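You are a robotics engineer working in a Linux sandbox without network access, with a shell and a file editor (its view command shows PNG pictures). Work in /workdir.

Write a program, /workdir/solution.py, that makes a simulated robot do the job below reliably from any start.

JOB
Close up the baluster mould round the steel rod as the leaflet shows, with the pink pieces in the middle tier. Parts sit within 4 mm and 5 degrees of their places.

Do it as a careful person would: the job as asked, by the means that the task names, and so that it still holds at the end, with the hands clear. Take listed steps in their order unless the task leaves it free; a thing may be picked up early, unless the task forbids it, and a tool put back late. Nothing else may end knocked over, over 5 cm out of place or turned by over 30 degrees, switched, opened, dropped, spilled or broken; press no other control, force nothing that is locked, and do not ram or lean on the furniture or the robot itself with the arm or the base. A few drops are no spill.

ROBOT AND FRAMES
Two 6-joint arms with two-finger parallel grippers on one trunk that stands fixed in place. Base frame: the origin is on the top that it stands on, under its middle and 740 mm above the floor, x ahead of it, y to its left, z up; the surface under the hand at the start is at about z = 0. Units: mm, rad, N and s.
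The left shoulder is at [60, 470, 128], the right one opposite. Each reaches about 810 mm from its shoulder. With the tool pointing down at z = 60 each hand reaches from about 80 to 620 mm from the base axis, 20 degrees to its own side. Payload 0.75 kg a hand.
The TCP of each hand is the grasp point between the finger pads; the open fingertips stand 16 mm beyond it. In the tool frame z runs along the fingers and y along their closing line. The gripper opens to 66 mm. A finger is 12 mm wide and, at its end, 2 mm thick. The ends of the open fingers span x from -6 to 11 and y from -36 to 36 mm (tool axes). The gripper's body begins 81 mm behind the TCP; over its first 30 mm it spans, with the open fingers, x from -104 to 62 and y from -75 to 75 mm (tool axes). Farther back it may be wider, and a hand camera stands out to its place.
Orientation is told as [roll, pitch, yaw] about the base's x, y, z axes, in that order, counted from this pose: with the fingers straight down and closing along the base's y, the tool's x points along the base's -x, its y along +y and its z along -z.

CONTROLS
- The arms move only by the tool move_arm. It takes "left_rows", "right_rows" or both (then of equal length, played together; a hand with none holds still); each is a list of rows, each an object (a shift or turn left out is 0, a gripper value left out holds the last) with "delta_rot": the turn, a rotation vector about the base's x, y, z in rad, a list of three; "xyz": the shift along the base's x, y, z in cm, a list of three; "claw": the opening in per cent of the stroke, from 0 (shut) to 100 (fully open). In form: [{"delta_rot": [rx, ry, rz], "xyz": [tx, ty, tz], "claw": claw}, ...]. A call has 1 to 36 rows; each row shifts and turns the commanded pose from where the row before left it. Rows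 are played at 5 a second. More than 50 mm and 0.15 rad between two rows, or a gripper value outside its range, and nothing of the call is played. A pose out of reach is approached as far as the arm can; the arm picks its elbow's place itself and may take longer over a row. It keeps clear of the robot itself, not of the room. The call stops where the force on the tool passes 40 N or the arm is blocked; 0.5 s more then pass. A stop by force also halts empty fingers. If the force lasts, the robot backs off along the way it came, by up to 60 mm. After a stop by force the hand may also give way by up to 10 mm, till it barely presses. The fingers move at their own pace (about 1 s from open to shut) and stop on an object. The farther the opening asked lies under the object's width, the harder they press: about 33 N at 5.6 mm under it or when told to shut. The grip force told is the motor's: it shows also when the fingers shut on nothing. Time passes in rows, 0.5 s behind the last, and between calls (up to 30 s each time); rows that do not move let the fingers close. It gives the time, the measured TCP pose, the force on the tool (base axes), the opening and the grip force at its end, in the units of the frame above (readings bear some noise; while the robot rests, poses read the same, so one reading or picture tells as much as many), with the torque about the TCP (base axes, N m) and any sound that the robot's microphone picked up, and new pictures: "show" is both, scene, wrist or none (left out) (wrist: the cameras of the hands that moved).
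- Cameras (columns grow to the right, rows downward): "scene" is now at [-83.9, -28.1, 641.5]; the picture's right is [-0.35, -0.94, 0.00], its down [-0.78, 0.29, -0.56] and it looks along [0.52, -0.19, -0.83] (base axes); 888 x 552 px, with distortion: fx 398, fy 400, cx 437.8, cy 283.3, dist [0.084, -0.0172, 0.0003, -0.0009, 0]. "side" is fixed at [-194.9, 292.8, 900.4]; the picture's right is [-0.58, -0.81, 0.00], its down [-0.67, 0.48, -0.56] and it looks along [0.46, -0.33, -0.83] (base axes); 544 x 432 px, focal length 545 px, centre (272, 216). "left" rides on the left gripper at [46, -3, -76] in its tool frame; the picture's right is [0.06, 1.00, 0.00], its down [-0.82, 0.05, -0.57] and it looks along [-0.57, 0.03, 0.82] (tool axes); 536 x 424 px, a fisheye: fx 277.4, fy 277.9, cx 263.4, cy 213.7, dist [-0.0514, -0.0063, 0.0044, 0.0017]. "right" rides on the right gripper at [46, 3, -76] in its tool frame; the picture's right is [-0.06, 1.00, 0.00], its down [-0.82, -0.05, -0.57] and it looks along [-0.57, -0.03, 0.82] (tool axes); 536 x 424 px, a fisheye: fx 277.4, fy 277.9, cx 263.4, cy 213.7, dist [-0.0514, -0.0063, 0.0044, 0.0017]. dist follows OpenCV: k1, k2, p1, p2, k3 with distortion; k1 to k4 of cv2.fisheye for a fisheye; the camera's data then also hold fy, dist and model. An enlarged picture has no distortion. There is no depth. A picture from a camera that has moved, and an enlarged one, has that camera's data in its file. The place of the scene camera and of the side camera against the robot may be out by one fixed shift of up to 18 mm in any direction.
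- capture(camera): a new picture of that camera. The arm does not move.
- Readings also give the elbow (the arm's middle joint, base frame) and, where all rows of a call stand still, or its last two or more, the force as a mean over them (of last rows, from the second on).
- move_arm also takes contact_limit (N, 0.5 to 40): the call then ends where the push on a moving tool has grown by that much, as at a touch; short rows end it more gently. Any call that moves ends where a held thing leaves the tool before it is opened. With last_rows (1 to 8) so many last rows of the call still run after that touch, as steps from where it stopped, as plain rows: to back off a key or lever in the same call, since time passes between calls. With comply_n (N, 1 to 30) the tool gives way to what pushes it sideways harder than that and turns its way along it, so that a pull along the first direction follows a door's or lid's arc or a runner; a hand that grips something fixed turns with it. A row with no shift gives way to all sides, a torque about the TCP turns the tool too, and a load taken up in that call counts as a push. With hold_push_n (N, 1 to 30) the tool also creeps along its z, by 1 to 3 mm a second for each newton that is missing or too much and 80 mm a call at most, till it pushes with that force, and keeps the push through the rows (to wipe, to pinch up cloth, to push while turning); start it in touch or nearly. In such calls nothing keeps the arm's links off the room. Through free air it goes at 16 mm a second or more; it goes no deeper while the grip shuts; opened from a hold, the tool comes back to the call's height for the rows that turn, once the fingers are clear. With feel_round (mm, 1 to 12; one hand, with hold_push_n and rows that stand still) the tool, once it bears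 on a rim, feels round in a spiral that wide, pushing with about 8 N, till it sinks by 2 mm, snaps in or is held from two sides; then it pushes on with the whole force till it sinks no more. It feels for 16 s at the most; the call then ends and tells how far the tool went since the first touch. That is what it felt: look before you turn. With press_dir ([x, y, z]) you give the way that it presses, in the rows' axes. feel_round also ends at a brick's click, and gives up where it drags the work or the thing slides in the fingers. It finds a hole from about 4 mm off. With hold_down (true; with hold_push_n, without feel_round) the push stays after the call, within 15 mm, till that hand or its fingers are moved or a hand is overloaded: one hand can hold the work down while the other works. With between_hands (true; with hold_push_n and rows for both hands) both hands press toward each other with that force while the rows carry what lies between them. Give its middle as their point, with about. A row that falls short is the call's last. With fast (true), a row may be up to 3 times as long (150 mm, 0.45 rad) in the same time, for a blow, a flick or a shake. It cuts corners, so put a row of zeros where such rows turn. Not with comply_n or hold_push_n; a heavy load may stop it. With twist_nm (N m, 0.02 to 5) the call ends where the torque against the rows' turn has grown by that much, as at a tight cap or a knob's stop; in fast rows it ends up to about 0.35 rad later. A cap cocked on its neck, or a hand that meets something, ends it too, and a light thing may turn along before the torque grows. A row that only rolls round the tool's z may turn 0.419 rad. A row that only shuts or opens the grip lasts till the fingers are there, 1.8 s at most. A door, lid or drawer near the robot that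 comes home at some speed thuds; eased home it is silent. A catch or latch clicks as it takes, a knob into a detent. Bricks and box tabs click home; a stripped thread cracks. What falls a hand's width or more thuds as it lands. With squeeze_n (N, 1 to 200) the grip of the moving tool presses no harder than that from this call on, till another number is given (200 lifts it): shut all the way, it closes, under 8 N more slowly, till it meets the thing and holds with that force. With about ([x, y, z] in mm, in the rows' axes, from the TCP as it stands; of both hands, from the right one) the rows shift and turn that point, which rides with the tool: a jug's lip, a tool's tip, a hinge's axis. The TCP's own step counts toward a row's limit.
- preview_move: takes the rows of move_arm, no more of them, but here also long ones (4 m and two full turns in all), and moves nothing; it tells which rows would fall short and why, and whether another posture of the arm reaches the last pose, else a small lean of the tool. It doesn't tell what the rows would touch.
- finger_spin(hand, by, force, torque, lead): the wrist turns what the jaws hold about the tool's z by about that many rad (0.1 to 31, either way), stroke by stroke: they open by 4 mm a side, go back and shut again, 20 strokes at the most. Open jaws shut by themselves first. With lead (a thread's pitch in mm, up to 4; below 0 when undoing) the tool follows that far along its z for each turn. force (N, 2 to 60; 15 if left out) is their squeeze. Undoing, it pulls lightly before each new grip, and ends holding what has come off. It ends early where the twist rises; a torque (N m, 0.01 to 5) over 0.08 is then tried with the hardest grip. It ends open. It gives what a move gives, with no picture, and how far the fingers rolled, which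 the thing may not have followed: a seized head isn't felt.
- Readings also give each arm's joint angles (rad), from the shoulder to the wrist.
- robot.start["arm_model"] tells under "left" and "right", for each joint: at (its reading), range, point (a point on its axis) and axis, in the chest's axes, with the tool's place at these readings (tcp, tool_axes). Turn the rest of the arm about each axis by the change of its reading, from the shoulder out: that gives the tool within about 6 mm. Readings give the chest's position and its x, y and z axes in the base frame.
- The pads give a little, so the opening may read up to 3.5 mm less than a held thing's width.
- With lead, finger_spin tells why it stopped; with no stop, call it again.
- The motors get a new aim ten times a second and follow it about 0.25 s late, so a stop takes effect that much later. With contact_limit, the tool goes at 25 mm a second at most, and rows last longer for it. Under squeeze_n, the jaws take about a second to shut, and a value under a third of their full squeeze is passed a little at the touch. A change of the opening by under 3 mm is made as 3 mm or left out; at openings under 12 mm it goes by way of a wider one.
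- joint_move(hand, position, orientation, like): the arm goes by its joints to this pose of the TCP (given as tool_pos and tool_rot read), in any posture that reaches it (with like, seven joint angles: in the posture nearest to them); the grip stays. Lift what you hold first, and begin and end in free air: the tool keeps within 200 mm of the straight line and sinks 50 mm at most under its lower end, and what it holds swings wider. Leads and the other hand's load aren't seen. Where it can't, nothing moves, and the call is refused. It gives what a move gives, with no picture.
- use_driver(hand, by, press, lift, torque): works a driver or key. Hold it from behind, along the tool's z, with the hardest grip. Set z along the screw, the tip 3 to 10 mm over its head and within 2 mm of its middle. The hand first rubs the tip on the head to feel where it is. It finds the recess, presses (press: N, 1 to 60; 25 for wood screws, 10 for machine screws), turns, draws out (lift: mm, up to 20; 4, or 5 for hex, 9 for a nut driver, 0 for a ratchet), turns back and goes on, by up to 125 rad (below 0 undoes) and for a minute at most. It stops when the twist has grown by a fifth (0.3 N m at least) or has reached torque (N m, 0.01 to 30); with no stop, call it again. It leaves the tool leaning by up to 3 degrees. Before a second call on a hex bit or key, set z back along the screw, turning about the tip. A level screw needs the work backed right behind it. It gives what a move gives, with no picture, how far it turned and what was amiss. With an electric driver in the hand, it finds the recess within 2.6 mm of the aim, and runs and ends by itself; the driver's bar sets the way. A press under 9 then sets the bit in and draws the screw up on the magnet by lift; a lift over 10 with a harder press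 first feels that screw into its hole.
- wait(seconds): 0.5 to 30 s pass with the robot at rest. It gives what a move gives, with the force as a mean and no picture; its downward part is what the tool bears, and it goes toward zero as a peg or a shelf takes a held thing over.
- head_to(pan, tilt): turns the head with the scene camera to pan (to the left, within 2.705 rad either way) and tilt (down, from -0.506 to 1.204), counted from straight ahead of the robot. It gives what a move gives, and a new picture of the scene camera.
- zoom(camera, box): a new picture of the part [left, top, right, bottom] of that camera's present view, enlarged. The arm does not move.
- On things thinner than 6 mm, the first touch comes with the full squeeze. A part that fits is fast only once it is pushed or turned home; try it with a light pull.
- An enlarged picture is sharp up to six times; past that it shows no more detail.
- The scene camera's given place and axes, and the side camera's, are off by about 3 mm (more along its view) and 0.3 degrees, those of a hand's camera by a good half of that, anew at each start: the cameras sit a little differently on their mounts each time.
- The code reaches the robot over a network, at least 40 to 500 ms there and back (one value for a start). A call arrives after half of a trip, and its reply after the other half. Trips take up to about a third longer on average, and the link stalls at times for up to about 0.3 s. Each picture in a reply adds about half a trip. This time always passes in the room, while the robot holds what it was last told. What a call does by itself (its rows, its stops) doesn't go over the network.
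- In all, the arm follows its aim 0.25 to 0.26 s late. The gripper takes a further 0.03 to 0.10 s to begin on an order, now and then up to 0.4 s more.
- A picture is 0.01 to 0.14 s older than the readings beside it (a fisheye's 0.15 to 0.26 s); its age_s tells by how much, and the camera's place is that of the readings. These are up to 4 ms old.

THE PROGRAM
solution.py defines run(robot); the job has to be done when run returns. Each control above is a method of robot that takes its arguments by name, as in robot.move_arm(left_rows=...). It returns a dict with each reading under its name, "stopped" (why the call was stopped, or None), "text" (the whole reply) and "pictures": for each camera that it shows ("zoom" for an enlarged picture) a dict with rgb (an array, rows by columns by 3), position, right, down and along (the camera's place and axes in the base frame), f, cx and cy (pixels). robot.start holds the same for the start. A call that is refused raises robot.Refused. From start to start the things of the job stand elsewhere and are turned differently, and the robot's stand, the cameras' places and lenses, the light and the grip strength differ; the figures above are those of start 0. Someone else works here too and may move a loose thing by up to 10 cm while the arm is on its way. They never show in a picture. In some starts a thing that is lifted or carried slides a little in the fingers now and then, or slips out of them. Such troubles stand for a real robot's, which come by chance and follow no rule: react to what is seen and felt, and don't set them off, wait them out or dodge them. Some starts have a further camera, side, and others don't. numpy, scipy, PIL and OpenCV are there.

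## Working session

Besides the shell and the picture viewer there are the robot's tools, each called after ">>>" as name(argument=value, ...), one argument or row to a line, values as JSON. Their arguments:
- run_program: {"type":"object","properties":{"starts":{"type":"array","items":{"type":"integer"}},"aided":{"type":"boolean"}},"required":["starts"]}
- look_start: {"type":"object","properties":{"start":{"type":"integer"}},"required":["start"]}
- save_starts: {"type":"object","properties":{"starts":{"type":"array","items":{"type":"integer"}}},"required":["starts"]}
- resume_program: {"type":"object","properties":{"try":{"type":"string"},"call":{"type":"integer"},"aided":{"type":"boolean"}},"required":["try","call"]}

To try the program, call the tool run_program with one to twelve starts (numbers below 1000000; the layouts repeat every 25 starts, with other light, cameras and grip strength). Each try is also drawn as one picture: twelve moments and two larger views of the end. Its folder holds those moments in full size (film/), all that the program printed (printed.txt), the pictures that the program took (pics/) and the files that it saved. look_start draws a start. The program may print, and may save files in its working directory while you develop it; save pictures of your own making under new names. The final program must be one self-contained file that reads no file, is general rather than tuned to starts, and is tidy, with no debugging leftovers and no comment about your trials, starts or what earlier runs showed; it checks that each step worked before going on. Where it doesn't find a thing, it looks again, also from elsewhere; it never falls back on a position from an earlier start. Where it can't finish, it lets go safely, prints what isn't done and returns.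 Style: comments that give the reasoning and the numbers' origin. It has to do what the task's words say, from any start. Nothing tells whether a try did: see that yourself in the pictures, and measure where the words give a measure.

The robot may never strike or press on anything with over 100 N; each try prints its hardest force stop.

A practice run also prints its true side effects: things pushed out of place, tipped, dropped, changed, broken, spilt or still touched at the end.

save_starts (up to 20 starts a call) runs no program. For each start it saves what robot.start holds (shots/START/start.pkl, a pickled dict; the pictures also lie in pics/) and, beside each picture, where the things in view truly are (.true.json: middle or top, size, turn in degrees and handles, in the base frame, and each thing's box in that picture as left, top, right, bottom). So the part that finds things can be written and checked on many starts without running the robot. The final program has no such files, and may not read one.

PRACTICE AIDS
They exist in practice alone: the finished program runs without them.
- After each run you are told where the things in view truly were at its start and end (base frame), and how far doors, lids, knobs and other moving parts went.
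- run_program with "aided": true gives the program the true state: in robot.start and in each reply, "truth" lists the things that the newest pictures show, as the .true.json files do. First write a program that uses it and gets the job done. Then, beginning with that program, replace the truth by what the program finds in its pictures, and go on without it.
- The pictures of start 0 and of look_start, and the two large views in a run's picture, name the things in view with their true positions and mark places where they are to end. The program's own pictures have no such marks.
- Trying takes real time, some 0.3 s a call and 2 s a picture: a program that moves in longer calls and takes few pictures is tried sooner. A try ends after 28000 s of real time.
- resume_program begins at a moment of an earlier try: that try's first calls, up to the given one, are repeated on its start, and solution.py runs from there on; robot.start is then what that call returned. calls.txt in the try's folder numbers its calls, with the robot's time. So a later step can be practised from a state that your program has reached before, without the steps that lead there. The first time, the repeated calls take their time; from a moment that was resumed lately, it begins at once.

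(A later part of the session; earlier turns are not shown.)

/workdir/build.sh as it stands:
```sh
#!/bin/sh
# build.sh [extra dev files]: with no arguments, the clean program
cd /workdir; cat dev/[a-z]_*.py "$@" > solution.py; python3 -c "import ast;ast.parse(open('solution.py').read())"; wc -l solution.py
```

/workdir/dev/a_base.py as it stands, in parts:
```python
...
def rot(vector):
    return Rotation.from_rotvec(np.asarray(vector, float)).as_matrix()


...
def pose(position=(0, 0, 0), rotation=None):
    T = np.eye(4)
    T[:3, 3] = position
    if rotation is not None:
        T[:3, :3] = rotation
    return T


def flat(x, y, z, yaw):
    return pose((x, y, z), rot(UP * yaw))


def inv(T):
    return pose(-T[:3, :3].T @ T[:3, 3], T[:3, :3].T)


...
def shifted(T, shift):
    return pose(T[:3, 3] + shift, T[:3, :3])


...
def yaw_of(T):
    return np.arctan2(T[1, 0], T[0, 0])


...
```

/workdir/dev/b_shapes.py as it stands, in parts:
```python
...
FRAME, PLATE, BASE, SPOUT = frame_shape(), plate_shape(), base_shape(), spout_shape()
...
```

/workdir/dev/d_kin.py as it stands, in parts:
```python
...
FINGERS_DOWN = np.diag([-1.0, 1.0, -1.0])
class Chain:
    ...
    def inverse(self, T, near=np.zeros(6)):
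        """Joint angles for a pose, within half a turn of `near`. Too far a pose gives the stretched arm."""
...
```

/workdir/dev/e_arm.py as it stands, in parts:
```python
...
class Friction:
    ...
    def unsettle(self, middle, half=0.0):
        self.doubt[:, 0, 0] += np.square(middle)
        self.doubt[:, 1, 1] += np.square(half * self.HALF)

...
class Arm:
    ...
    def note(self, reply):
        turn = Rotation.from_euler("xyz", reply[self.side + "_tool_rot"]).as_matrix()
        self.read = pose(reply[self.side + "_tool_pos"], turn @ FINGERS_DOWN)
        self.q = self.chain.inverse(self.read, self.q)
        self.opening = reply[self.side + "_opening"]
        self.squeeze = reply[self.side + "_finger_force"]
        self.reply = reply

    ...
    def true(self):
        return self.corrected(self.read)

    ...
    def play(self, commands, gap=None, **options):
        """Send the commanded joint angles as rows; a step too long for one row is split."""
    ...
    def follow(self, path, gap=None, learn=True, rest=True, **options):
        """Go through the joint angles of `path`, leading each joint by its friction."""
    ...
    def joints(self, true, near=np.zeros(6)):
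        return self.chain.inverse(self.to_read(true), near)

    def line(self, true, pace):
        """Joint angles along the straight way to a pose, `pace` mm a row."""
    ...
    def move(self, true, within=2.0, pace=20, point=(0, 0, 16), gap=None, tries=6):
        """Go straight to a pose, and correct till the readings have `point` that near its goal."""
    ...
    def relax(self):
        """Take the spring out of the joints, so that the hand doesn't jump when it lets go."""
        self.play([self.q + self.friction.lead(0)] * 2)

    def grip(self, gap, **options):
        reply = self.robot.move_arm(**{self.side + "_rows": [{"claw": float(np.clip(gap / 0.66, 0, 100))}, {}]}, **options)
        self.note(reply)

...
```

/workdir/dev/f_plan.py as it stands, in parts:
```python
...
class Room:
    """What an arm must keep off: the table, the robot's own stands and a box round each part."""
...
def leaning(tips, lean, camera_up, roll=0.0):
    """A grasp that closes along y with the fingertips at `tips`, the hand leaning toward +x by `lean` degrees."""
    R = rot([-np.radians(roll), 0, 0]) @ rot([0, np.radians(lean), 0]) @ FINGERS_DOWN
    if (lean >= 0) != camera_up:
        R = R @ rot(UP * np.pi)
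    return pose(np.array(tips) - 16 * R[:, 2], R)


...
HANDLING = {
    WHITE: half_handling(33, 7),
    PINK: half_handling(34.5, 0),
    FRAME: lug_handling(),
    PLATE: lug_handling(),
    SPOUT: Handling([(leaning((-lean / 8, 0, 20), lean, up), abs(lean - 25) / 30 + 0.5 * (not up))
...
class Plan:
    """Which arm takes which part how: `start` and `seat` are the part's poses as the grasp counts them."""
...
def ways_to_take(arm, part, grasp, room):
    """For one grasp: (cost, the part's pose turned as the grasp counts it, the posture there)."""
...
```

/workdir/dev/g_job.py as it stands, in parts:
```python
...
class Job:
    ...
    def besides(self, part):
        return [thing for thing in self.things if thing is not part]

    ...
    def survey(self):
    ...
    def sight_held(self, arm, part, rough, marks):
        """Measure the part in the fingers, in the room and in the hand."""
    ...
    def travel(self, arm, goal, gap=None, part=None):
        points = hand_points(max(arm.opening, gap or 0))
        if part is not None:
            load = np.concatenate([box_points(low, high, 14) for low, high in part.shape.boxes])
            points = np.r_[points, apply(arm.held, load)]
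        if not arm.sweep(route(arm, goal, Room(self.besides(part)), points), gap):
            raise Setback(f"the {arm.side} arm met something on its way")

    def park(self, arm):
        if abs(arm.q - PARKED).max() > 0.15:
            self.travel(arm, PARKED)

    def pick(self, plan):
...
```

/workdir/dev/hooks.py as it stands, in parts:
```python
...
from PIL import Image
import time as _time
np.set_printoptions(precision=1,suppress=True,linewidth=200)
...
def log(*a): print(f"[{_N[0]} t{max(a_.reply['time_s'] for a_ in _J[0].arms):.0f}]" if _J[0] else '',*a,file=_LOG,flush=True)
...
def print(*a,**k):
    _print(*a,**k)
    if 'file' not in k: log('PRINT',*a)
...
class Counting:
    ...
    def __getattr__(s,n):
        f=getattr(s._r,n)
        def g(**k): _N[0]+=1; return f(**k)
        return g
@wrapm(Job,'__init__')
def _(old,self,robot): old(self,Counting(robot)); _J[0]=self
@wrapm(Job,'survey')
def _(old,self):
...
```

View /workdir/v/t.jpg

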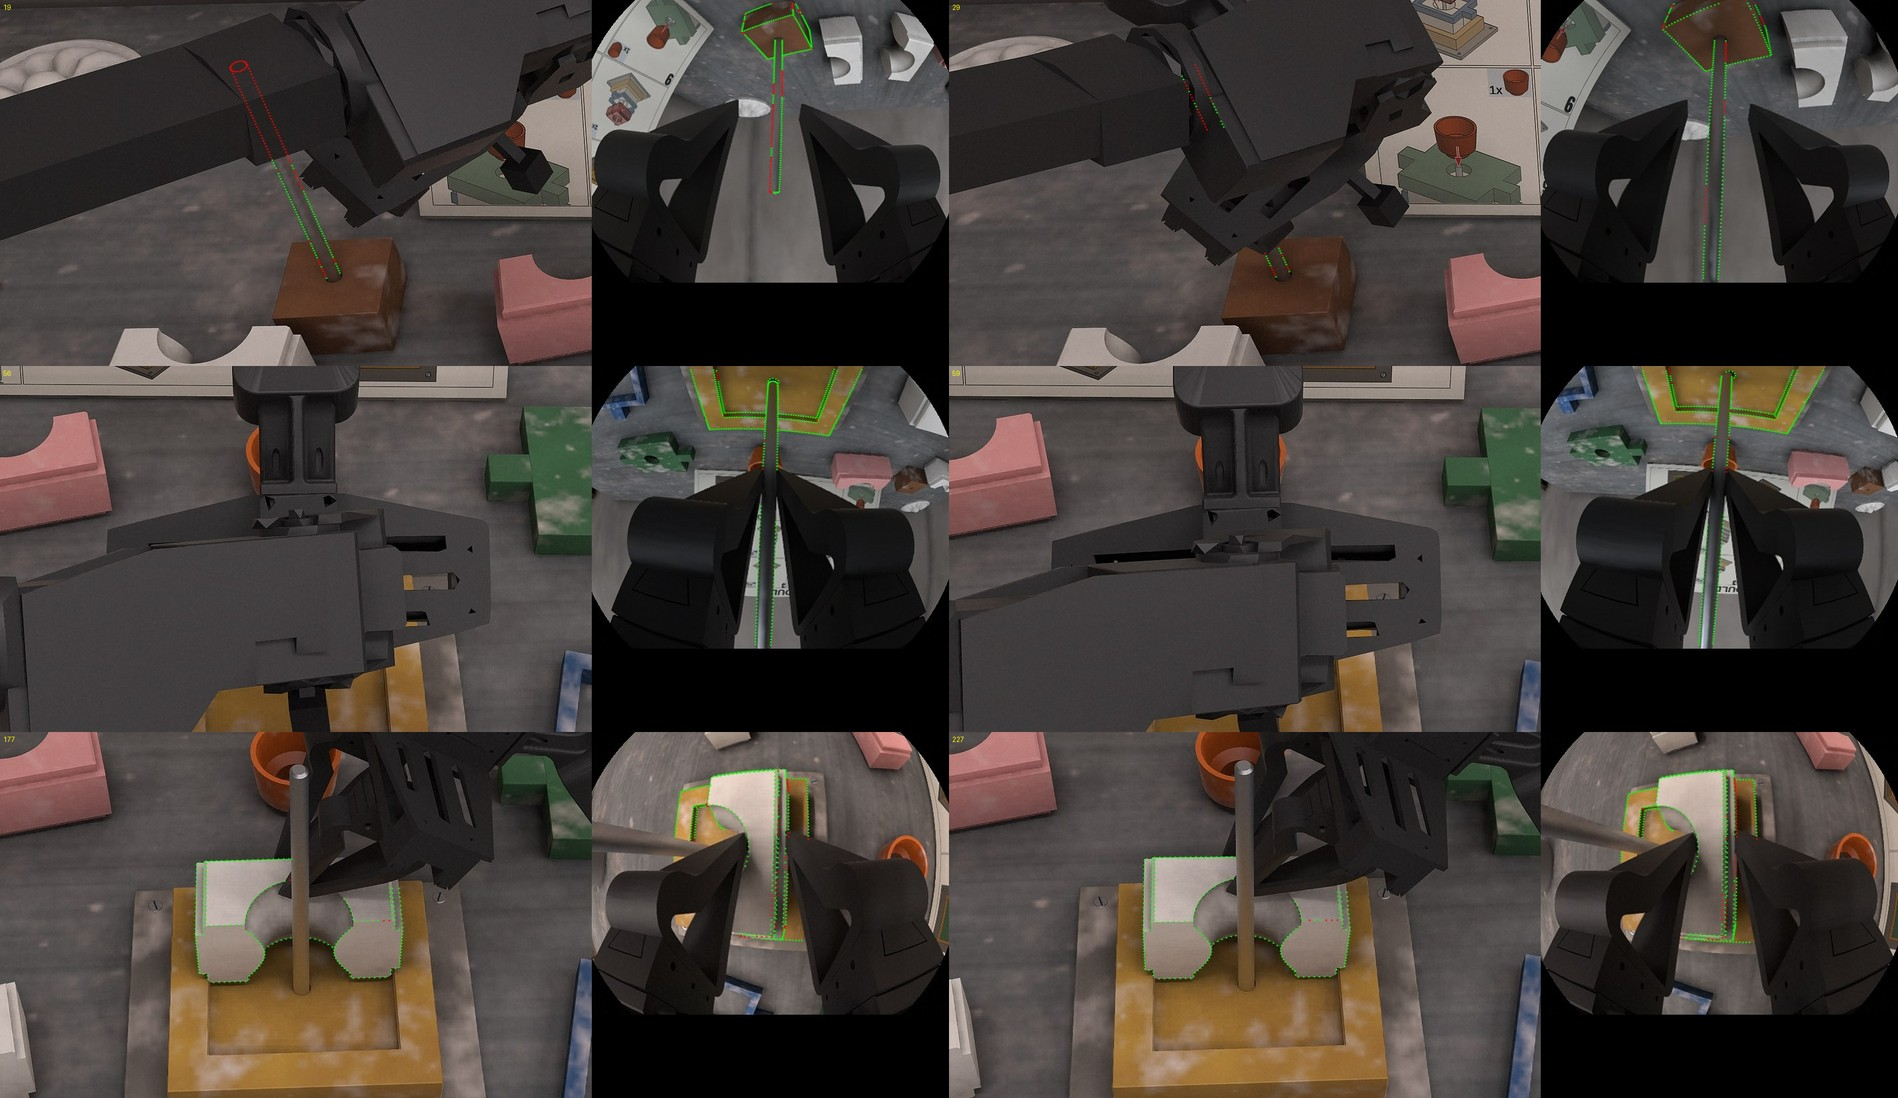

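```bash
cd /workdir; ls runs/008_start4 | grep -v '^o0' ; sed -n '50,58p' runs/008_start4/calls.txt | cut -c1-400; ls runs/006_start4 runs/003_start4 runs/004_start4 runs/002_start4| head -40; cat dev/x1.py | head -50
```

```text
calls.txt
film
film.png
log.txt
pics
printed.txt
solution.py
50 82.7 s move_arm
51 83.1 s zoom
52 86.4 s move_arm
53 88.0 s move_arm
54 89.6 s move_arm
55 90.6 s move_arm
56 91.1 s zoom
57 96.3 s move_arm
58 97.3 s move_arm
runs/002_start4:
base.png
calls.txt
film
film.png
fr.png
leaf.png
leaf00.png
leaf01.png
leaf10.png
leaf11.png
leaf20.png
leaf21.png
pcs.png
pics
printed.txt
rod.png
solution.py
top.png

runs/003_start4:
calls.txt
film
film.png
pics
printed.txt
solution.py

runs/004_start4:
calls.txt
film
film.png
pics
printed.txt
solution.py

runs/006_start4:
calls.txt
film
film.png
import pickle
def run(robot):
    s=robot.start; log={'start':{k:v for k,v in s.items() if k!='pictures'},'zoom':[],'mv':[]}
    for cam in('scene','side'):
        if cam not in s['pictures']: continue
        v=View(s['pictures'][cam])
        h=cv2.cvtColor(v.rgb,cv2.COLOR_RGB2HSV)
        m=((h[...,0]>12)&(h[...,0]<28)&(h[...,1]>130)).astype(np.uint8)
        n,l,st,ce=cv2.connectedComponentsWithStats(cv2.morphologyEx(m,cv2.MORPH_CLOSE,np.ones((5,5))))
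        for t in s['truth']+[{'name':'base'}]:
            if t['name'] in('leaflet','rod holder','drying plaster roundel','steel rod'): continue
            if cam=='side' and t['name'][:4] in('whit',): continue
            if t['name']=='base': p=ce[1+np.argmax(st[1:,4])]; w=260*v.scale(np.array([300,0,20]))
            else: P=np.array(t['centre']); p=v.project(P); w=(280 if t['size'][0]>120 else 210)*v.scale(P)
            hh=w*v.size[1]/v.size[0]
            try: r=robot.zoom(camera=cam,box=[int(p[0]-w/2),int(p[1]-hh/2),int(p[0]+w/2),int(p[1]+hh/2)])
            except robot.Refused as e: print(e); continue
            log['zoom'].append((t,cam,r['pictures']['zoom']))
    rng=np.random.default_rng(0)
    for side,P,lean in(('left',[300,0,200],-.45),('right',[300,-150,200],.45)):
        ch=Chain(s,side)
        def rd(r): return pose(r[side+'_tool_pos'],Rotation.from_euler('xyz',r[side+'_tool_rot']).as_matrix()@FINGERS_DOWN)
        cmd=rd(s); qc=ch.inverse(cmd,ch.zero); q=qc
        def go(qs):
            nonlocal cmd,qc,q
            rows=[]
            for x in qs:
                T=ch.forward(x)[0]; d=between(cmd,T); cmd=T; rows.append({'xyz':(d[:3]/10).tolist(),'delta_rot':d[3:].tolist()})
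            qc=qs[-1]
            r=robot.move_arm(**{side+'_rows':rows}); q=ch.inverse(rd(r),q)
            log['mv'].append((side,qc,q,{k:v for k,v in r.items() if k not in('pictures','truth')}))
        home=qc
        q1=ch.inverse(pose(P,rot([lean,0,0])@rot([0,0,np.sign(lean)*1.57])@FINGERS_DOWN),qc)
        up=ch.inverse(shifted(cmd,[0,0,60]),qc)
        go(list(np.linspace(qc,up,4)[1:])+list(np.linspace(up,q1,25)[1:]))
        for rep in range(2):
            for sg in(1,-1):
                sv=sg*(np.array([1,1,1,1,1,1]) if rep==0 else np.array([1,-1,1,-1,1,-1]))
                for i in range(12): go([qc+sv*np.array([.003,.005,.004,.005,.005,.005])])
        go(list(np.linspace(qc,up,25)[1:]))
    pickle.dump(log,open('log.pkl','wb'))
```

```bash
cd /workdir; python3 - <<'E'
p='/workdir/dev/hooks.py'; s=open(p).read()
s=s.replace('''        def g(**k): _N[0]+=1; return f(**k)''','''        def g(**k):
            _N[0]+=1; r=f(**k)
            if n in('move_arm','wait'): pickle.dump((_N[0],n,k,{a:b for a,b in r.items() if a not in('pictures',)},[a.command for a in _J[0].arms]),_REC); _REC.flush()
            return r
''').replace("import time as _time","import time as _time, pickle\n_REC=open('rec.pkl','wb')")
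open(p,'w').write(s)
E
cat > dev/x3.py <<'E'
def ident(job,arm):
    rng=np.random.default_rng(1); sg=1 if arm.side=='left' else -1
    for P,lean in(((330,0,150),34),((300,sg*260,150),30)):
        T=pose(P,rot([-sg*np.radians(lean),0,0])@rot([0,0,np.pi/2])@FINGERS_DOWN)
        q0=arm.joints(T); job.travel(arm,q0); log('IDENT',arm.side,q0)
        qc=arm.chain.inverse(arm.command,q0); way=np.ones(6)
        for i in range(45):
            way=np.where(rng.random(6)<0.22,-way,way); way=np.where(abs(qc-q0)>.06,np.sign(q0-qc),way)
            qc=qc+way*rng.random(6)*np.array([.006,.016,.011,.009,.008,.009])
            arm.play([qc]*(1 if i%3 else 3))
            if i%9==8: arm.note(arm.robot.wait(seconds=2))
        arm.friction.unsettle(.01)
    job.park(arm)
def grips(job,shape,grasps):
    for lean,up,tips in grasps:
        G=leaning(tips,lean,up); way=HANDLING[shape]; way.grasps=[(G,0)]
        arm=job.arms[1]; opts=[]
        for part in job.loose:
            if part.shape is shape: opts+=[(c,part,T) for c,T,q in ways_to_take(arm,part,G,Room(job.besides(part))) if c<99]
        if not opts: log('no way',lean,up); continue
        c,part,T=min(opts,key=first); plan=Plan(c,arm,part,G,T,None,None)
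        try:
            job.pick(plan); T0=flat(*part.T[:2,3],0,yaw_of(part.T))
            arm.note(arm.robot.wait(seconds=4)); job.sight_held(arm,part,False,[])
            arm.move(shifted(T0,[0,0,4])@inv(arm.held),1.5,pace=8); arm.follow(arm.line(shifted(T0,[0,0,-1])@inv(arm.held),3),learn=False)
            job.sight_held(arm,part,False,[]); arm.relax(); part.T=flat(*part.T[:2,3],0,yaw_of(part.T))
        except Setback as e: log('SETBACK',e)
        arm.held=None; arm.grip(min(66,arm.opening+14)); arm.move(arm.true@pose((0,0,-50)),6,pace=10)
def run(robot):
    t0=_time.time(); job=Job(robot); job.survey(); y=robot.start['left_tool_pos'][1]
    if y>380:
        for arm in job.arms: ident(job,arm)
    elif y>280: grips(job,FRAME,[(24,True,(69,0,4)),(8,False,(69,0,4)),(36,True,(66,0,4))])
    elif y>250: grips(job,PLATE,[(24,True,(69,0,4)),(8,False,(69,0,4)),(36,True,(66,0,4))])
    else: grips(job,SPOUT,[(20,True,(-2.5,0,20)),(35,True,(-4,0,20)),(20,False,(-2.5,0,20))])
    print('real',_time.time()-t0)
E
./build.sh dev/hooks.py dev/x3.py
```

```text
1434 solution.py
```

>>> run_program(
  starts=[4,12,8,1],
)

```text
start 4: the program ran to its end; ended at 316 s after 222 calls; force stops 0; side effects: none; picture: runs/009_start4/film.png
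truly, at the start (base frame, mm): steel rod middle [482.0, 307.0, 101.0], turned -88.0 degrees; white mould piece middle [157.0, 144.0, 25.0], turned -93.0 degrees; white mould piece middle [413.0, 364.0, 25.0], turned 89.0 degrees; blue frame middle [275.0, -183.0, 8.0], turned -15.0 degrees; pink mould piece middle [234.0, 323.0, 25.0], turned -101.0 degrees; pink mould piece middle [467.0, 159.0, 25.0], turned 101.0 degrees; blue frame middle [249.0, -396.0, 8.0], turned -161.0 degrees; white mould piece middle [289.0, 187.0, 25.0], turned -78.0 degrees; white mould piece middle [322.0, 360.0, 25.0], turned 79.0 degrees; green top plate middle [466.0, -203.0, 10.0], turned -93.0 degrees; pouring spout middle [473.0, -2.0, 19.0], turned -168.0 degrees; rod holder middle [482.0, 307.0, 18.0], turned -88.0 degrees; drying plaster roundel middle [680.0, 550.0, 13.0], turned -90.0 degrees; leaflet middle [646.0, 63.0, 133.0], turned -93.0 degrees
truly, at the end (base frame, mm): steel rod middle [482.0, 307.0, 101.0], turned -88.0 degrees; white mould piece middle [157.0, 144.0, 25.0], turned -93.0 degrees; white mould piece middle [413.0, 364.0, 25.0], turned 89.0 degrees; blue frame middle [275.0, -183.0, 8.0], turned -15.0 degrees; pink mould piece middle [234.0, 323.0, 25.0], turned -101.0 degrees; pink mould piece middle [467.0, 159.0, 25.0], turned 101.0 degrees; blue frame middle [249.0, -396.0, 8.0], turned -161.0 degrees; white mould piece middle [289.0, 187.0, 25.0], turned -78.0 degrees; white mould piece middle [322.0, 360.0, 25.0], turned 79.0 degrees; green top plate middle [466.0, -203.0, 10.0], turned -93.0 degrees; pouring spout middle [473.0, -2.0, 19.0], turned -168.0 degrees; rod holder middle [482.0, 307.0, 18.0], turned -88.0 degrees
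real 273.67940402030945

start 12: the program ran to its end; ended at 163 s after 102 calls; force stops 0; side effects: none; picture: runs/009_start12/film.png
truly, at the start (base frame, mm): steel rod middle [519.0, 301.0, 101.0], turned -57.0 degrees; white mould piece middle [183.0, 202.0, 25.0], turned -80.0 degrees; white mould piece middle [388.0, 396.0, 25.0], turned 86.0 degrees; blue frame middle [237.0, -109.0, 8.0], turned 177.0 degrees; pink mould piece middle [162.0, 327.0, 25.0], turned -59.0 degrees; pink mould piece middle [415.0, 271.0, 25.0], turned 77.0 degrees; blue frame middle [125.0, -277.0, 8.0], turned 35.0 degrees; white mould piece middle [312.0, 234.0, 25.0], turned -106.0 degrees; white mould piece middle [305.0, 399.0, 25.0], turned 90.0 degrees; green top plate middle [423.0, -130.0, 10.0], turned 94.0 degrees; pouring spout middle [550.0, -304.0, 19.0], turned -155.0 degrees; rod holder middle [519.0, 301.0, 18.0], turned -57.0 degrees; leaflet middle [627.0, 14.0, 133.0], turned -86.0 degrees
truly, at the end (base frame, mm): steel rod middle [519.0, 301.0, 101.0], turned -57.0 degrees; white mould piece middle [183.0, 202.0, 25.0], turned -80.0 degrees; white mould piece middle [388.0, 396.0, 25.0], turned 86.0 degrees; blue frame middle [238.0, -106.0, 8.0], turned 177.0 degrees; pink mould piece middle [162.0, 327.0, 25.0], turned -59.0 degrees; pink mould piece middle [415.0, 271.0, 25.0], turned 77.0 degrees; blue frame middle [128.0, -278.0, 8.0], turned 33.0 degrees; white mould piece middle [312.0, 234.0, 25.0], turned -106.0 degrees; white mould piece middle [305.0, 399.0, 25.0], turned 90.0 degrees; green top plate middle [423.0, -130.0, 10.0], turned 94.0 degrees; pouring spout middle [550.0, -304.0, 19.0], turned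 -155.0 degrees; rod holder middle [519.0, 301.0, 18.0], turned -57.0 degrees
real 239.9180965423584

start 8: the program ran to its end; ended at 118 s after 76 calls; force stops 0; side effects: none; picture: runs/009_start8/film.png
truly, at the start (base frame, mm): steel rod middle [471.0, 232.0, 101.0], turned -84.0 degrees; white mould piece middle [204.0, 191.0, 25.0], turned -113.0 degrees; white mould piece middle [408.0, 412.0, 25.0], turned 84.0 degrees; blue frame middle [134.0, -58.0, 8.0], turned -85.0 degrees; pink mould piece middle [230.0, 382.0, 25.0], turned -93.0 degrees; pink mould piece middle [442.0, 122.0, 25.0], turned 111.0 degrees; blue frame middle [196.0, -329.0, 8.0], turned 49.0 degrees; white mould piece middle [306.0, 241.0, 25.0], turned -82.0 degrees; white mould piece middle [315.0, 426.0, 25.0], turned 79.0 degrees; green top plate middle [492.0, -169.0, 10.0], turned -101.0 degrees; pouring spout middle [454.0, -388.0, 19.0], turned -28.0 degrees; rod holder middle [471.0, 232.0, 18.0], turned -84.0 degrees; leaflet middle [656.0, 157.0, 133.0], turned -91.0 degrees
truly, at the end (base frame, mm): steel rod middle [471.0, 232.0, 101.0], turned -84.0 degrees; white mould piece middle [204.0, 191.0, 25.0], turned -113.0 degrees; white mould piece middle [408.0, 412.0, 25.0], turned 84.0 degrees; blue frame middle [134.0, -58.0, 8.0], turned -85.0 degrees; pink mould piece middle [230.0, 382.0, 25.0], turned -93.0 degrees; pink mould piece middle [442.0, 122.0, 25.0], turned 111.0 degrees; blue frame middle [196.0, -329.0, 8.0], turned 49.0 degrees; white mould piece middle [306.0, 241.0, 25.0], turned -82.0 degrees; white mould piece middle [315.0, 426.0, 25.0], turned 79.0 degrees; green top plate middle [491.0, -171.0, 10.0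], turned -101.0 degrees; pouring spout middle [454.0, -388.0, 19.0], turned -28.0 degrees; rod holder middle [471.0, 232.0, 18.0], turned -84.0 degrees; leaflet middle [656.0, 157.0, 133.0], turned -91.0 degrees
real 174.56462860107422

start 1: the program ran to its end; ended at 172 s after 110 calls; force stops 0; side effects: none; picture: runs/009_start1/film.png
truly, at the start (base frame, mm): steel rod middle [531.0, 145.0, 101.0], turned -71.0 degrees; white mould piece middle [168.0, 84.0, 25.0], turned -98.0 degrees; white mould piece middle [422.0, 208.0, 25.0], turned 91.0 degrees; blue frame middle [96.0, -181.0, 8.0], turned 99.0 degrees; pink mould piece middle [255.0, 258.0, 25.0], turned -73.0 degrees; pink mould piece middle [372.0, 75.0, 25.0], turned 127.0 degrees; blue frame middle [320.0, -508.0, 8.0], turned 53.0 degrees; white mould piece middle [245.0, 80.0, 25.0], turned -87.0 degrees; white mould piece middle [341.0, 251.0, 25.0], turned 94.0 degrees; green top plate middle [469.0, -285.0, 10.0], turned -94.0 degrees; pouring spout middle [554.0, -529.0, 19.0], turned -34.0 degrees; rod holder middle [531.0, 145.0, 18.0], turned -71.0 degrees; leaflet middle [647.0, -154.0, 133.0], turned -88.0 degrees
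truly, at the end (base frame, mm): steel rod middle [531.0, 145.0, 101.0], turned -71.0 degrees; white mould piece middle [168.0, 84.0, 25.0], turned -98.0 degrees; white mould piece middle [422.0, 208.0, 25.0], turned 91.0 degrees; blue frame middle [96.0, -181.0, 8.0], turned 99.0 degrees; pink mould piece middle [255.0, 258.0, 25.0], turned -73.0 degrees; pink mould piece middle [372.0, 75.0, 25.0], turned 127.0 degrees; blue frame middle [320.0, -508.0, 8.0], turned 53.0 degrees; white mould piece middle [245.0, 80.0, 25.0], turned -87.0 degrees; white mould piece middle [341.0, 251.0, 25.0], turned 94.0 degrees; green top plate middle [469.0, -285.0, 10.0], turned -94.0 degrees; pouring spout middle [550.0, -535.0, 19.0], turned -37.0 degrees; leaflet middle [647.0, -154.0, 133.0], turned -88.0 degrees
real 246.59604597091675
```

```bash
cd /workdir; for s in 12 8 1; do echo == $s; cut -c1-190 runs/009_start$s/log.txt; done
```

```text
== 12
[18 t13] frame [-0.  0. -2.] r[ 0.5  0.1 -0. ]
[18 t13]   leaflet [531.4   1.1  -0. ] r[-26.9  -0.  -85. ]
[18 t13]   rod holder [510.2 302.8  -3.3] r[ 0.3 -0.1 32.7]
[18 t13]   white half [314.7 399.6   0.3] r[ 0.  -0.1 89.7]
[18 t13]   white half [149.9 198.1  -0. ] r[  0.    0.1 -79.9]
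[18 t13]   white half [278.7 239.7   0.4] r[  -0.     0.  -105.6]
[18 t13]   white half [398.3 395.4   0.2] r[-0.  -0.  86.3]
[18 t13]   pink half [424.2 266.7  -0. ] r[ 0.1  0.  76.5]
[18 t13]   pink half [131.8 316.2  -0.3] r[  0.    0.1 -59.5]
[18 t13]   frame [ 112.6 -277.1   -0.3] r[-0.  -0.1 35. ]
[18 t13]   frame [ 224.8 -108.1    0.1] r[ 0.3  0.  -2.9]
[18 t13]   top plate [ 410.8 -130.1    0.3] r[-0.1 -0.1 94.1]
[18 t13]   spout [ 537.6 -303.6   -0.5] r[ 0.  -0.   0.1]
[18 t13]   rod [510.2 302.8   2.7] r[ 0.3 -0.1 32.7]
[18 t13]   base [308.   50.1   0. ] r[  0.    0.  -90.1]
[18 t13] PICK frame right lean24u cost0.0 [ 112.6 -277.1   -0.3] r[-0.  -0.1 35. ] entry None
[19 t29]   travel right miss [-6.3 -6.1 -2.7 -0.9 -0.4  0.2] q [0.98, 0.32, 1.77, 0.13, 1.44, 0.33] err [0. 0. 0. 0. 0. 0.]
[21 t30]   see m0.90 0.92/532 0.92/380 dhand [-16.7   2.8   0.9   1.3   2.8  -3.5] off[ 1.9 14.1 66.7  0.4  2.5 -3.3] part moved[ 0. -0. -0.]
[23 t34]   move True 2 calls [1.1 0.4] F [-6. -7. -2.]
[25 t35]   see m0.90 0.92/527 0.94/274 dhand [-0.   0.1 -1.  -0.4 -0.2 -0.3] off[10.8  6.9 29.1 -0.2 -0.1  0. ] part moved[0. 0. 0.]
[27 t39]   move True 2 calls [0.8 0.2] F [-0.  0. -3.]
[29 t40]   see m0.89 0.92/506 0.91/259 dhand [-0.1 -0.1 -0.5 -0.2 -0.1 -0.4] off[-0.2  0.1 -1.2 -0.4 -0.1 -0.3] part moved[ 0. -0. -0.]
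[30 t42]   grip 21.0 29.1
[31 t45]   move True 1 calls [2.5 0.7] F [ 3.  4. -2.]
[33 t45]   see m0.89 0.92/498 0.92/251 dhand [-0.3 -0.4 -0.5 -0.1  0.3  0.4] inhand[-0.   2.7 -1.4 -0.4  0.2  0.6]
[36 t52]   see m0.89 0.92/498 0.92/251 dhand [ 0.  -0.1  0.   0.1  0.1  0. ] inhand[-0.1  2.6 -1.4 -0.3  0.3  0.5]
[38 t58]   move True 2 calls [1.4 0.2] F [-2. -6. -2.]
[41 t60]   see m0.89 0.93/498 0.90/251 dhand [ 0.6  0.6  0.2 -0.1 -0.3 -0.3] inhand[ 0.4  2.5 -1.6 -0.5  0.3  0.6]
[43 t64]   grip 35.0 0.0
[44 t66]   move True 1 calls [0.9 0.1] F [ 2.  5. -2.]
[44 t66] PICK frame right lean8d cost0.0 [ 224.8 -108.1    0.1] r[ 0.3  0.  -2.9] entry None
[45 t72]   travel right miss [ 0.   1.3 -9.  -3.1  0.9  0.1] q [0.91, 0.63, 1.25, 0.05, 1.38, -2.26] err [-16.6   2.9  -0.8   0.6   2.5  -4.1]
[47 t73]   see m0.86 0.89/549 0.87/405 dhand [-0.6 -5.8  2.7  1.5  0.2  1.2] off[ 9.9 -5.3 68.1 -1.6  1.2  1.5] part moved[-0.  0.  0.]
[50 t79]   move True 3 calls [1.3 0.3] F [4. 5. 1.]
[52 t80]   see m0.87 0.88/537 0.90/334 dhand [ 0.4  0.4 -0.5 -0.  -0.  -0.4] off[ 5.4 -1.1 30.9 -0.3 -0.1 -0.2] part moved[ 0.  0. -0.]
[57 t88]   move True 5 calls [0.5 0.1] F [ 2.  4. -2.]
[59 t89]   see m0.88 0.89/447 0.90/308 dhand [ 0.5  0.2 -0.1 -0.3 -0.  -0.3] off[ 0.4  0.2 -0.5 -0.4 -0.1 -0.3] part moved[-0.  0.  0.]
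[60 t92]   grip 21.0 28.9
[62 t96]   move True 2 calls [1.1 0.3] F [ 8. 10. -1.]
[64 t96]   see m0.86 0.87/455 0.90/137 dhand [-0.4 -0.1  0.1  0.   0.2  0.3] inhand[ 0.8 -0.6 -0.7 -0.5 -0.1 -0.5]
[67 t104]   see m0.85 0.87/463 0.90/137 dhand [-0.1  0.   0.1  0.  -0.  -0. ] inhand[ 0.6 -0.8 -0.5 -0.5 -0.  -0.5]
[69 t109]   move True 2 calls [1.1 0.1] F [-4. -6. -0.]
[72 t112]   see m0.86 0.90/438 0.86/137 dhand [ 0.3  0.  -0.5  0.1  0.  -0.3] inhand[ 0.5 -0.9 -0.8 -0.7 -0.1 -0.5]
[74 t116]   grip 35.0 0.1
[75 t118]   move True 1 calls [2.4 0.1] F [ 1.  1. -4.]
[75 t118] PICK frame right lean36u cost1.6 [ 114.4 -277.4    0. ] r[ 0.  0. 34.] entry None
[76 t124]   travel right miss [ 0.   0.3  1.4  3.3 -0.7 -1.3] q [0.91, 0.52, 1.56, 0.13, 1.61, 0.25] err [-16.5  -2.4   0.9   1.9   2.9  -3.6]
[78 t125]   see m0.92 0.93/533 0.96/325 dhand [ 0.6  5.5  0.3 -0.6 -0.1  0.2] off[37.2 30.2 62.3  2.6 -0.9 -1.3] part moved[-0.1  0.2 -0. ]
[81 t131]   move True 3 calls [0.9 0.3] F [-0. -2. -1.]
[83 t132]   see m0.92 0.93/533 0.95/319 dhand [-0.9  0.5 -0.5 -0.2 -0.3 -0.4] off[14.2 11.4 25.  -0.2 -0.1 -0.7] part moved[ 0. -0.  0.]
[85 t136]   move True 2 calls [0.4 0.2] F [-1. -2. -1.]
[87 t136]   see m0.91 0.93/515 0.94/301 dhand [-0.4  0.2 -0.1 -0.1 -0.3 -0.2] off[-0.1  0.  -0.3  0.1 -0.4 -0.3] part moved[ 0. -0.  0.]
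[88 t139]   grip 21.0 28.7
[89 t141]   move True 1 calls [2.9 0.5] F [ 2.  2. -3.]
[91 t142]   see m0.90 0.92/497 0.92/293 dhand [ 0.1 -0.5 -0.7 -0.2  0.3  0.3] inhand[ 0.2  3.  -0.5 -0.3 -0.2  0.7]
[94 t149]   see m0.90 0.92/497 0.93/293 dhand [-0.  -0.  -0.1 -0.  -0.1  0. ] inhand[ 0.2  3.  -0.5 -0.3 -0.2  0.6]
[96 t155]   move True 2 calls [1.2 0.2] F [ 1.  2. -3.]
[99 t157]   see m0.91 0.93/499 0.94/293 dhand [ 0.1  0.5  0.7  0.  -0.3 -0.3] inhand[ 0.2  2.8 -0.4 -0.3 -0.   0.6]
[101 t161]   grip 35.0 0.0
[102 t163]   move True 1 calls [1.3 0.2] F [-4. -3. -4.]
[102 t163] PRINT real 239.9180965423584
== 8
[17 t9] frame [-0.  -0.   6.5] r[ 0.2 -0.1  0. ]
[17 t9]   leaflet [561.  165.1  -0. ] r[-26.9   0.  -90. ]
[17 t9]   rod holder [465.8 242.5  -3.5] r[ 0.  -0.1  6.5]
[17 t9]   white half [276.1 247.4   0.1] r[  0.    0.  -81.7]
[17 t9]   white half [176.1 209.    0.2] r[   0.1    0.1 -112.7]
[17 t9]   white half [328.4 431.   -0.1] r[ 0.  -0.  79.1]
[17 t9]   white half [421.8 419.    0.1] r[ 0.   0.  84.1]
[17 t9]   pink half [455.3 139.4  -0.4] r[ -0.1   0.2 110.9]
[17 t9]   pink half [200.  391.7   0.2] r[  0.   -0.1 -92.6]
[17 t9]   frame [ 188.7 -320.5   -0.7] r[-0.1  0.1 48.9]
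[17 t9]   frame [126.7 -48.5  -0.7] r[-0.  -0.1 95.5]
[17 t9]   top plate [ 483.9 -159.8    0.1] r[-0.   0.  78.8]
[17 t9]   spout [ 446.4 -378.5   -0.2] r[ 0.  -0.  -1.1]
[17 t9]   rod [465.8 242.5   2.5] r[ 0.  -0.1  6.5]
[17 t9]   base [312.   59.3   0. ] r[  0.    0.  -89.9]
[17 t9] PICK top plate right lean24u cost0.8 [ 483.9 -159.8    0.1] r[   0.    -0.  -101.2] entry None
[18 t25]   travel right miss [-2.8 -2.8 -7.1 -1.7  1.6  0.2] q [0.32, 0.48, 1.55, 0.42, 0.98, 1.87] err [0. 0. 0. 0. 0. 0.]
[20 t26]   see m0.84 0.87/353 0.86/196 dhand [-9.2 11.8 -1.4 -0.4 -1.   0.4] off[-17.8 -20.8  60.2  -2.1   0.7   0.6] part moved[-0. -0. -0.]
[21 t28]   move True 1 calls [0.7 0.7] F [-9. -3.  2.]
[23 t29]   see m0.83 0.87/348 0.84/179 dhand [ 0.2 -0.3 -0.3  0.4  0.1 -0. ] off[ -2.6 -12.4  29.3  -0.3   0.1  -0.3] part moved[0. 0. 0.]
[29 t39]   move False 6 calls [1.2 0.2] F [ 2.  1. -1.]
[31 t39]   see m0.83 0.88/322 0.82/165 dhand [-0.3  0.3  0.7 -0.2 -0.1 -0. ] off[-0.6  0.7 -0.1 -0.2 -0.  -0.2] part moved[ 0. -0. -0.]
[32 t42]   grip 21.6 23.4
[34 t46]   move True 2 calls [0.9 0.2] F [ 5.  3. -4.]
[36 t47]   see m0.80 0.83/317 0.83/158 dhand [ 1.2 -0.4 -1.2 -0.1 -0.1 -0.3] inhand[-0.4 -1.3 -0.5  0.  -0.3 -0.3]
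[39 t54]   see m0.80 0.83/321 0.82/158 dhand [-0.   0.3 -0.1 -0.1  0.1 -0. ] inhand[-0.7 -1.2 -0.5 -0.  -0.3 -0.2]
[42 t60]   move True 3 calls [1.3 0.2] F [-12.  -3.  -3.]
[45 t63]   see m0.79 0.83/321 0.79/158 dhand [-1.7  0.   1.4  0.3 -0.1  0.5] inhand[-0.2 -1.3 -0.4  0.1 -0.3 -0.1]
[47 t66]   grip 35.4 0.1
[48 t69]   move True 1 calls [3.  0.4] F [10.  4. -2.]
[48 t69] PICK top plate right lean8d cost0.0 [ 483.  -160.1    0. ] r[   0.     0.  -101.1] entry None
[49 t77]   travel right miss [-1.4  1.5 -2.4  2.3  0.5  0.8] q [0.42, 0.59, 1.3, 0.18, 1.19, -1.02] err [-9.8 11.7 -0.9 -0.1 -1.2  0.5]
[51 t77]   see m0.82 0.89/353 0.79/273 dhand [ 0.7 -1.6 -0.7 -0.5  0.5  0. ] off[-3.3 -9.6 71.1  1.7  1.   0.8] part moved[ 0.6 -0.8  0. ]
[52 t80]   move True 1 calls [1.2 0.4] F [7. 4. 2.]
[54 t81]   see m0.81 0.86/338 0.79/221 dhand [-0.3 -0.1  0.4 -0.2 -0.   0.1] off[-1.  -3.6 30.8  0.2 -0.1  0.4] part moved[ 0.1 -0.   0. ]
[59 t90]   move True 5 calls [0.8 0.2] F [-8. -4. -2.]
[61 t90]   see m0.82 0.87/313 0.82/188 dhand [-0.3 -0.5  0.3 -0.1 -0.1  0. ] off[-1.  -0.5  0.1 -0.1  0.   0.2] part moved[ 0.1 -0.  -0. ]
[62 t93]   grip 21.6 22.9
[63 t95]   move True 1 calls [4.3 0.6] F [-4. -2. -7.]
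[65 t96]   see m0.83 0.82/316 0.91/124 dhand [-0.5  0.1  0.6  0.3 -0.   0.1] inhand[ 1.4 -2.  -0.1  0.2  0.  -0.3]
[68 t103]   see m0.82 0.81/315 0.89/123 dhand [-0.   0.2 -0.1 -0.  -0.  -0.1] inhand[ 1.  -1.9 -0.2  0.2  0.1 -0.4]
[70 t108]   move True 2 calls [0.7 0.2] F [-0. -1. -1.]
[73 t111]   see m0.84 0.87/314 0.87/123 dhand [ 0.9 -0.5 -1.2 -0.1 -0.1 -0. ] inhand[ 1.3 -1.8 -0.4  0.1  0.3 -0.2]
[75 t115]   grip 35.4 0.0
[76 t118]   move True 1 calls [4.8 0.5] F [13.  6.  0.]
[76 t118] no way 36 True
[76 t118] PRINT real 174.56462860107422
== 1
[17 t14] frame [0. 0. 2.] r[0.1 0.5 0. ]
[17 t14]   leaflet [ 566.  -137.6   -0. ] r[-26.9   0.  -90. ]
[17 t14]   rod holder [540.8 153.2  -3.7] r[ 0.1 -0.1 18.5]
[17 t14]   white half [152.6  95.5  -0. ] r[  0.    0.1 -98.6]
[17 t14]   white half [229.6  86.4   0.1] r[ -0.    0.  -86.8]
[17 t14]   white half [369.2 259.2   0.5] r[ 0.  -0.1 93.4]
[17 t14]   white half [450.6 216.1   0.3] r[ 0.  -0.1 91.1]
[17 t14]   pink half [395.7  95.6   0. ] r[  0.   -0.  126.9]
[17 t14]   pink half [240.9 258.9   0.3] r[ -0.    0.1 -72.8]
[17 t14]   frame [ 325.1 -500.5   -0.2] r[ 0.  -0.1 52.4]
[17 t14]   frame [ 101.2 -172.9    0.2] r[ 0.1 -0.1 99.1]
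[17 t14]   top plate [ 474.2 -277.7    0.4] r[-0.  -0.1 86. ]
[17 t14]   spout [ 558.7 -522.6   -0.8] r[ 0.  -0.  -0.2]
[17 t14]   rod [540.8 153.2   2.3] r[ 0.1 -0.1 18.5]
[17 t14]   base [325.8 -92.7   0. ] r[  0.    0.  -90.2]
[17 t14] PICK spout right lean20u cost0.1 [ 558.7 -522.6   -0.8] r[ -0.   -0.  149.8] entry None
[18 t32]   travel right miss [-3.8  6.  -5.5 -0.1  2.7 -0.1] q [0.01, 0.48, 1.47, -0.22, 0.95, -2.51] err [0. 0. 0. 0. 0. 0.]
[20 t32]   see m0.86 0.79/78 0.96/190 dhand [ 8.7 11.5  2.2 -3.5  0.5 -0.2] off[-17.3  30.4  67.1  -3.5   3.1  -0.4] part moved[ 0.2 -0.   0. ]
[23 t38]   move True 3 calls [1.2 0.2] F [-15.   2.  -1.]
[25 t39]   see m0.87 0.88/90 0.93/190 dhand [-2.2  0.7 -0.9  0.1  0.5 -0. ] off[-12.2   6.   30.1  -0.1   0.6  -0.2] part moved[-0.1 -0.   0. ]
[29 t46]   move True 4 calls [1.  0.2] F [-5.  1. -1.]
[31 t46]   see m0.87 0.85/80 0.94/190 dhand [-0.5 -0.3 -0.6 -0.1 -0.3 -0. ] off[-0.8 -0.6 -1.4 -0.  -0.3 -0.2] part moved[0. 0. 0.]
[37 t56]   move False 6 calls [1.2 0.3] F [ 3. -0.  1.]
[38 t58]   grip 47.5 33.0
[40 t62]   move True 2 calls [1.  0.3] F [ 0. -3. -6.]
[42 t62]   see m0.73 0.58/71 0.87/181 dhand [-0.5 -0.4  0.9 -0.2  0.  -0.1] inhand[ 0.4 -1.6 -0.3 -0.4 -0.1  0. ]
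[45 t69]   see m0.74 0.62/70 0.88/181 dhand [ 0.1 -0.   0.1 -0.1 -0.  -0.1] inhand[-0.1 -1.4 -0.2 -0.3 -0.2 -0. ]
[47 t74]   move True 2 calls [0.6 0.2] F [-1.  1. -0.]
[50 t76]   see m0.76 0.71/61 0.85/181 dhand [-0.2  0.6 -0.7  0.2 -0.1 -0. ] inhand[ 0.4 -1.3 -0.3  0.   0.  -0. ]
[52 t80]   grip 61.6 0.0
[53 t82]   move True 1 calls [3.2 0.2] F [10. -1. -1.]
[53 t82] PICK spout right lean35u cost0.2 [ 558.5 -526.5    0. ] r[ 0.   0.  89.9] entry None
[54 t86]   travel right miss [ 0.8  1.9 -4.6  2.   0.6  0.9] q [0.16, 0.76, 1.1, -0.52, 1.38, -1.31] err [ 5.4 12.   1.  -3.6  0.6 -0.4]
[56 t87]   see m0.89 0.86/214 0.98/191 dhand [ 5.9 -2.1  5.4  0.5 -0.1 -0. ] off[ 7.5 43.2 62.4  2.4  0.5  0.8] part moved[-0.6 -0.3  0. ]
[58 t91]   move True 2 calls [1.1 0.2] F [-10.  -1.  -1.]
[60 t92]   see m0.85 0.76/102 0.98/190 dhand [-0.7  1.  -0.2  0.2  0.2 -0. ] off[-1.6 19.6 25.5  0.4  0.2 -0. ] part moved[ 0.1 -0.  -0.1]
[66 t102]   move True 6 calls [0.9 0.2] F [-2.  0. -1.]
[68 t102]   see m0.90 0.00/0 0.96/190 dhand [-1.2  0.5 -0.1  0.3  0.3 -0. ] off[-0.8  0.3 -0.7  0.5  0.1 -0.1] part moved[ 0. -0.  0.]
[69 t105]   grip 47.2 32.6
[70 t107]   move True 1 calls [1.8 0.1] F [14.  1. -2.]
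[72 t108]   see m0.76 0.63/50 0.88/177 dhand [-0.7 -0.3  0.9 -0.5 -2.1 -0.1] inhand[ 0.4 -0.3 -0.5  0.2 -0.6  0.1]
[75 t114]   see m0.81 0.77/42 0.88/177 dhand [-0.8  0.1  0.  -1.  -1.3 -0.1] inhand[ 0.1 -0.1 -0.6  0.  -0.5  0. ]
[77 t119]   move True 2 calls [0.8 0.3] F [-12.  -1.  -2.]
[80 t122]   see m0.84 0.78/42 0.94/178 dhand [-0.3  0.1  0.4 -0.3 -0.1 -0.1] inhand[ 0.2 -0.  -0.7  0.3 -0.4  0. ]
[82 t125]   grip 61.2 0.0
[83 t128]   move True 1 calls [2.7 0.4] F [-3. -0. -4.]
[83 t128] PICK spout right lean20d cost0.0 [ 559.4 -528.3    0. ] r[  0.   0. 150.] entry None
[84 t136]   travel right miss [-0.2 -1.9 -1.2 -0.6 -1.4 -0.1] q [-0.09, 0.46, 1.5, -0.1, 0.89, 0.48] err [ 7.6 11.3  7.4 -4.4 -2.5 -0.8]
[86 t136]   see m0.89 0.88/235 0.96/227 dhand [-2.6  1.8 -5.8  1.1  3.  -0.1] off[-24.8  12.8  63.5   0.5   1.6  -0. ] part moved[-0.3 -0.  -0. ]
[88 t140]   move True 2 calls [1.3 0.2] F [-1.  0. -0.]
[90 t141]   see m0.85 0.83/201 0.93/224 dhand [-0.3 -0.3 -0.4  0.1  0.  -0. ] off[-10.6   4.7  29.1   0.    0.    0.1] part moved[ 0.1 -0.1  0.1]
[92 t145]   move True 2 calls [0.5 0.4] F [ 9. -0. -2.]
[94 t146]   see m0.81 0.78/137 0.88/220 dhand [-0.3 -0.3  0.1 -0.   0.  -0.1] off[-0.  -0.4  0.3  0.2 -0.3 -0.3] part moved[ 0.  -0.   0.1]
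[95 t148]   grip 47.5 33.2
[97 t152]   move True 2 calls [2.2 0.4] F [-10.   1.  -4.]
[99 t153]   see m0.73 0.67/123 0.83/207 dhand [ 1.  -1.4 -0.8 -0.2  0.1  0. ] inhand[ 0.2 -1.1  0.2 -0.3 -0.1 -0.3]
[102 t159]   see m0.73 0.66/120 0.83/205 dhand [ 0.7 -0.9 -0.6 -0.  -0.   0. ] inhand[ 0.1 -0.9  0.5 -0.3 -0.  -0.4]
[104 t164]   move True 2 calls [0.5 0.1] F [ 9. -0. -4.]
[107 t167]   see m0.77 0.74/116 0.85/206 dhand [ 0.   1.1 -0.3  0.1  0.  -0. ] inhand[-0.1 -1.   0.2 -0.3  0.  -0.4]
[109 t170]   grip 61.6 0.0
[110 t172]   move True 1 calls [3.  0.3] F [ 9. -2.  0.]
[110 t172] PRINT real 246.59604597091675
```

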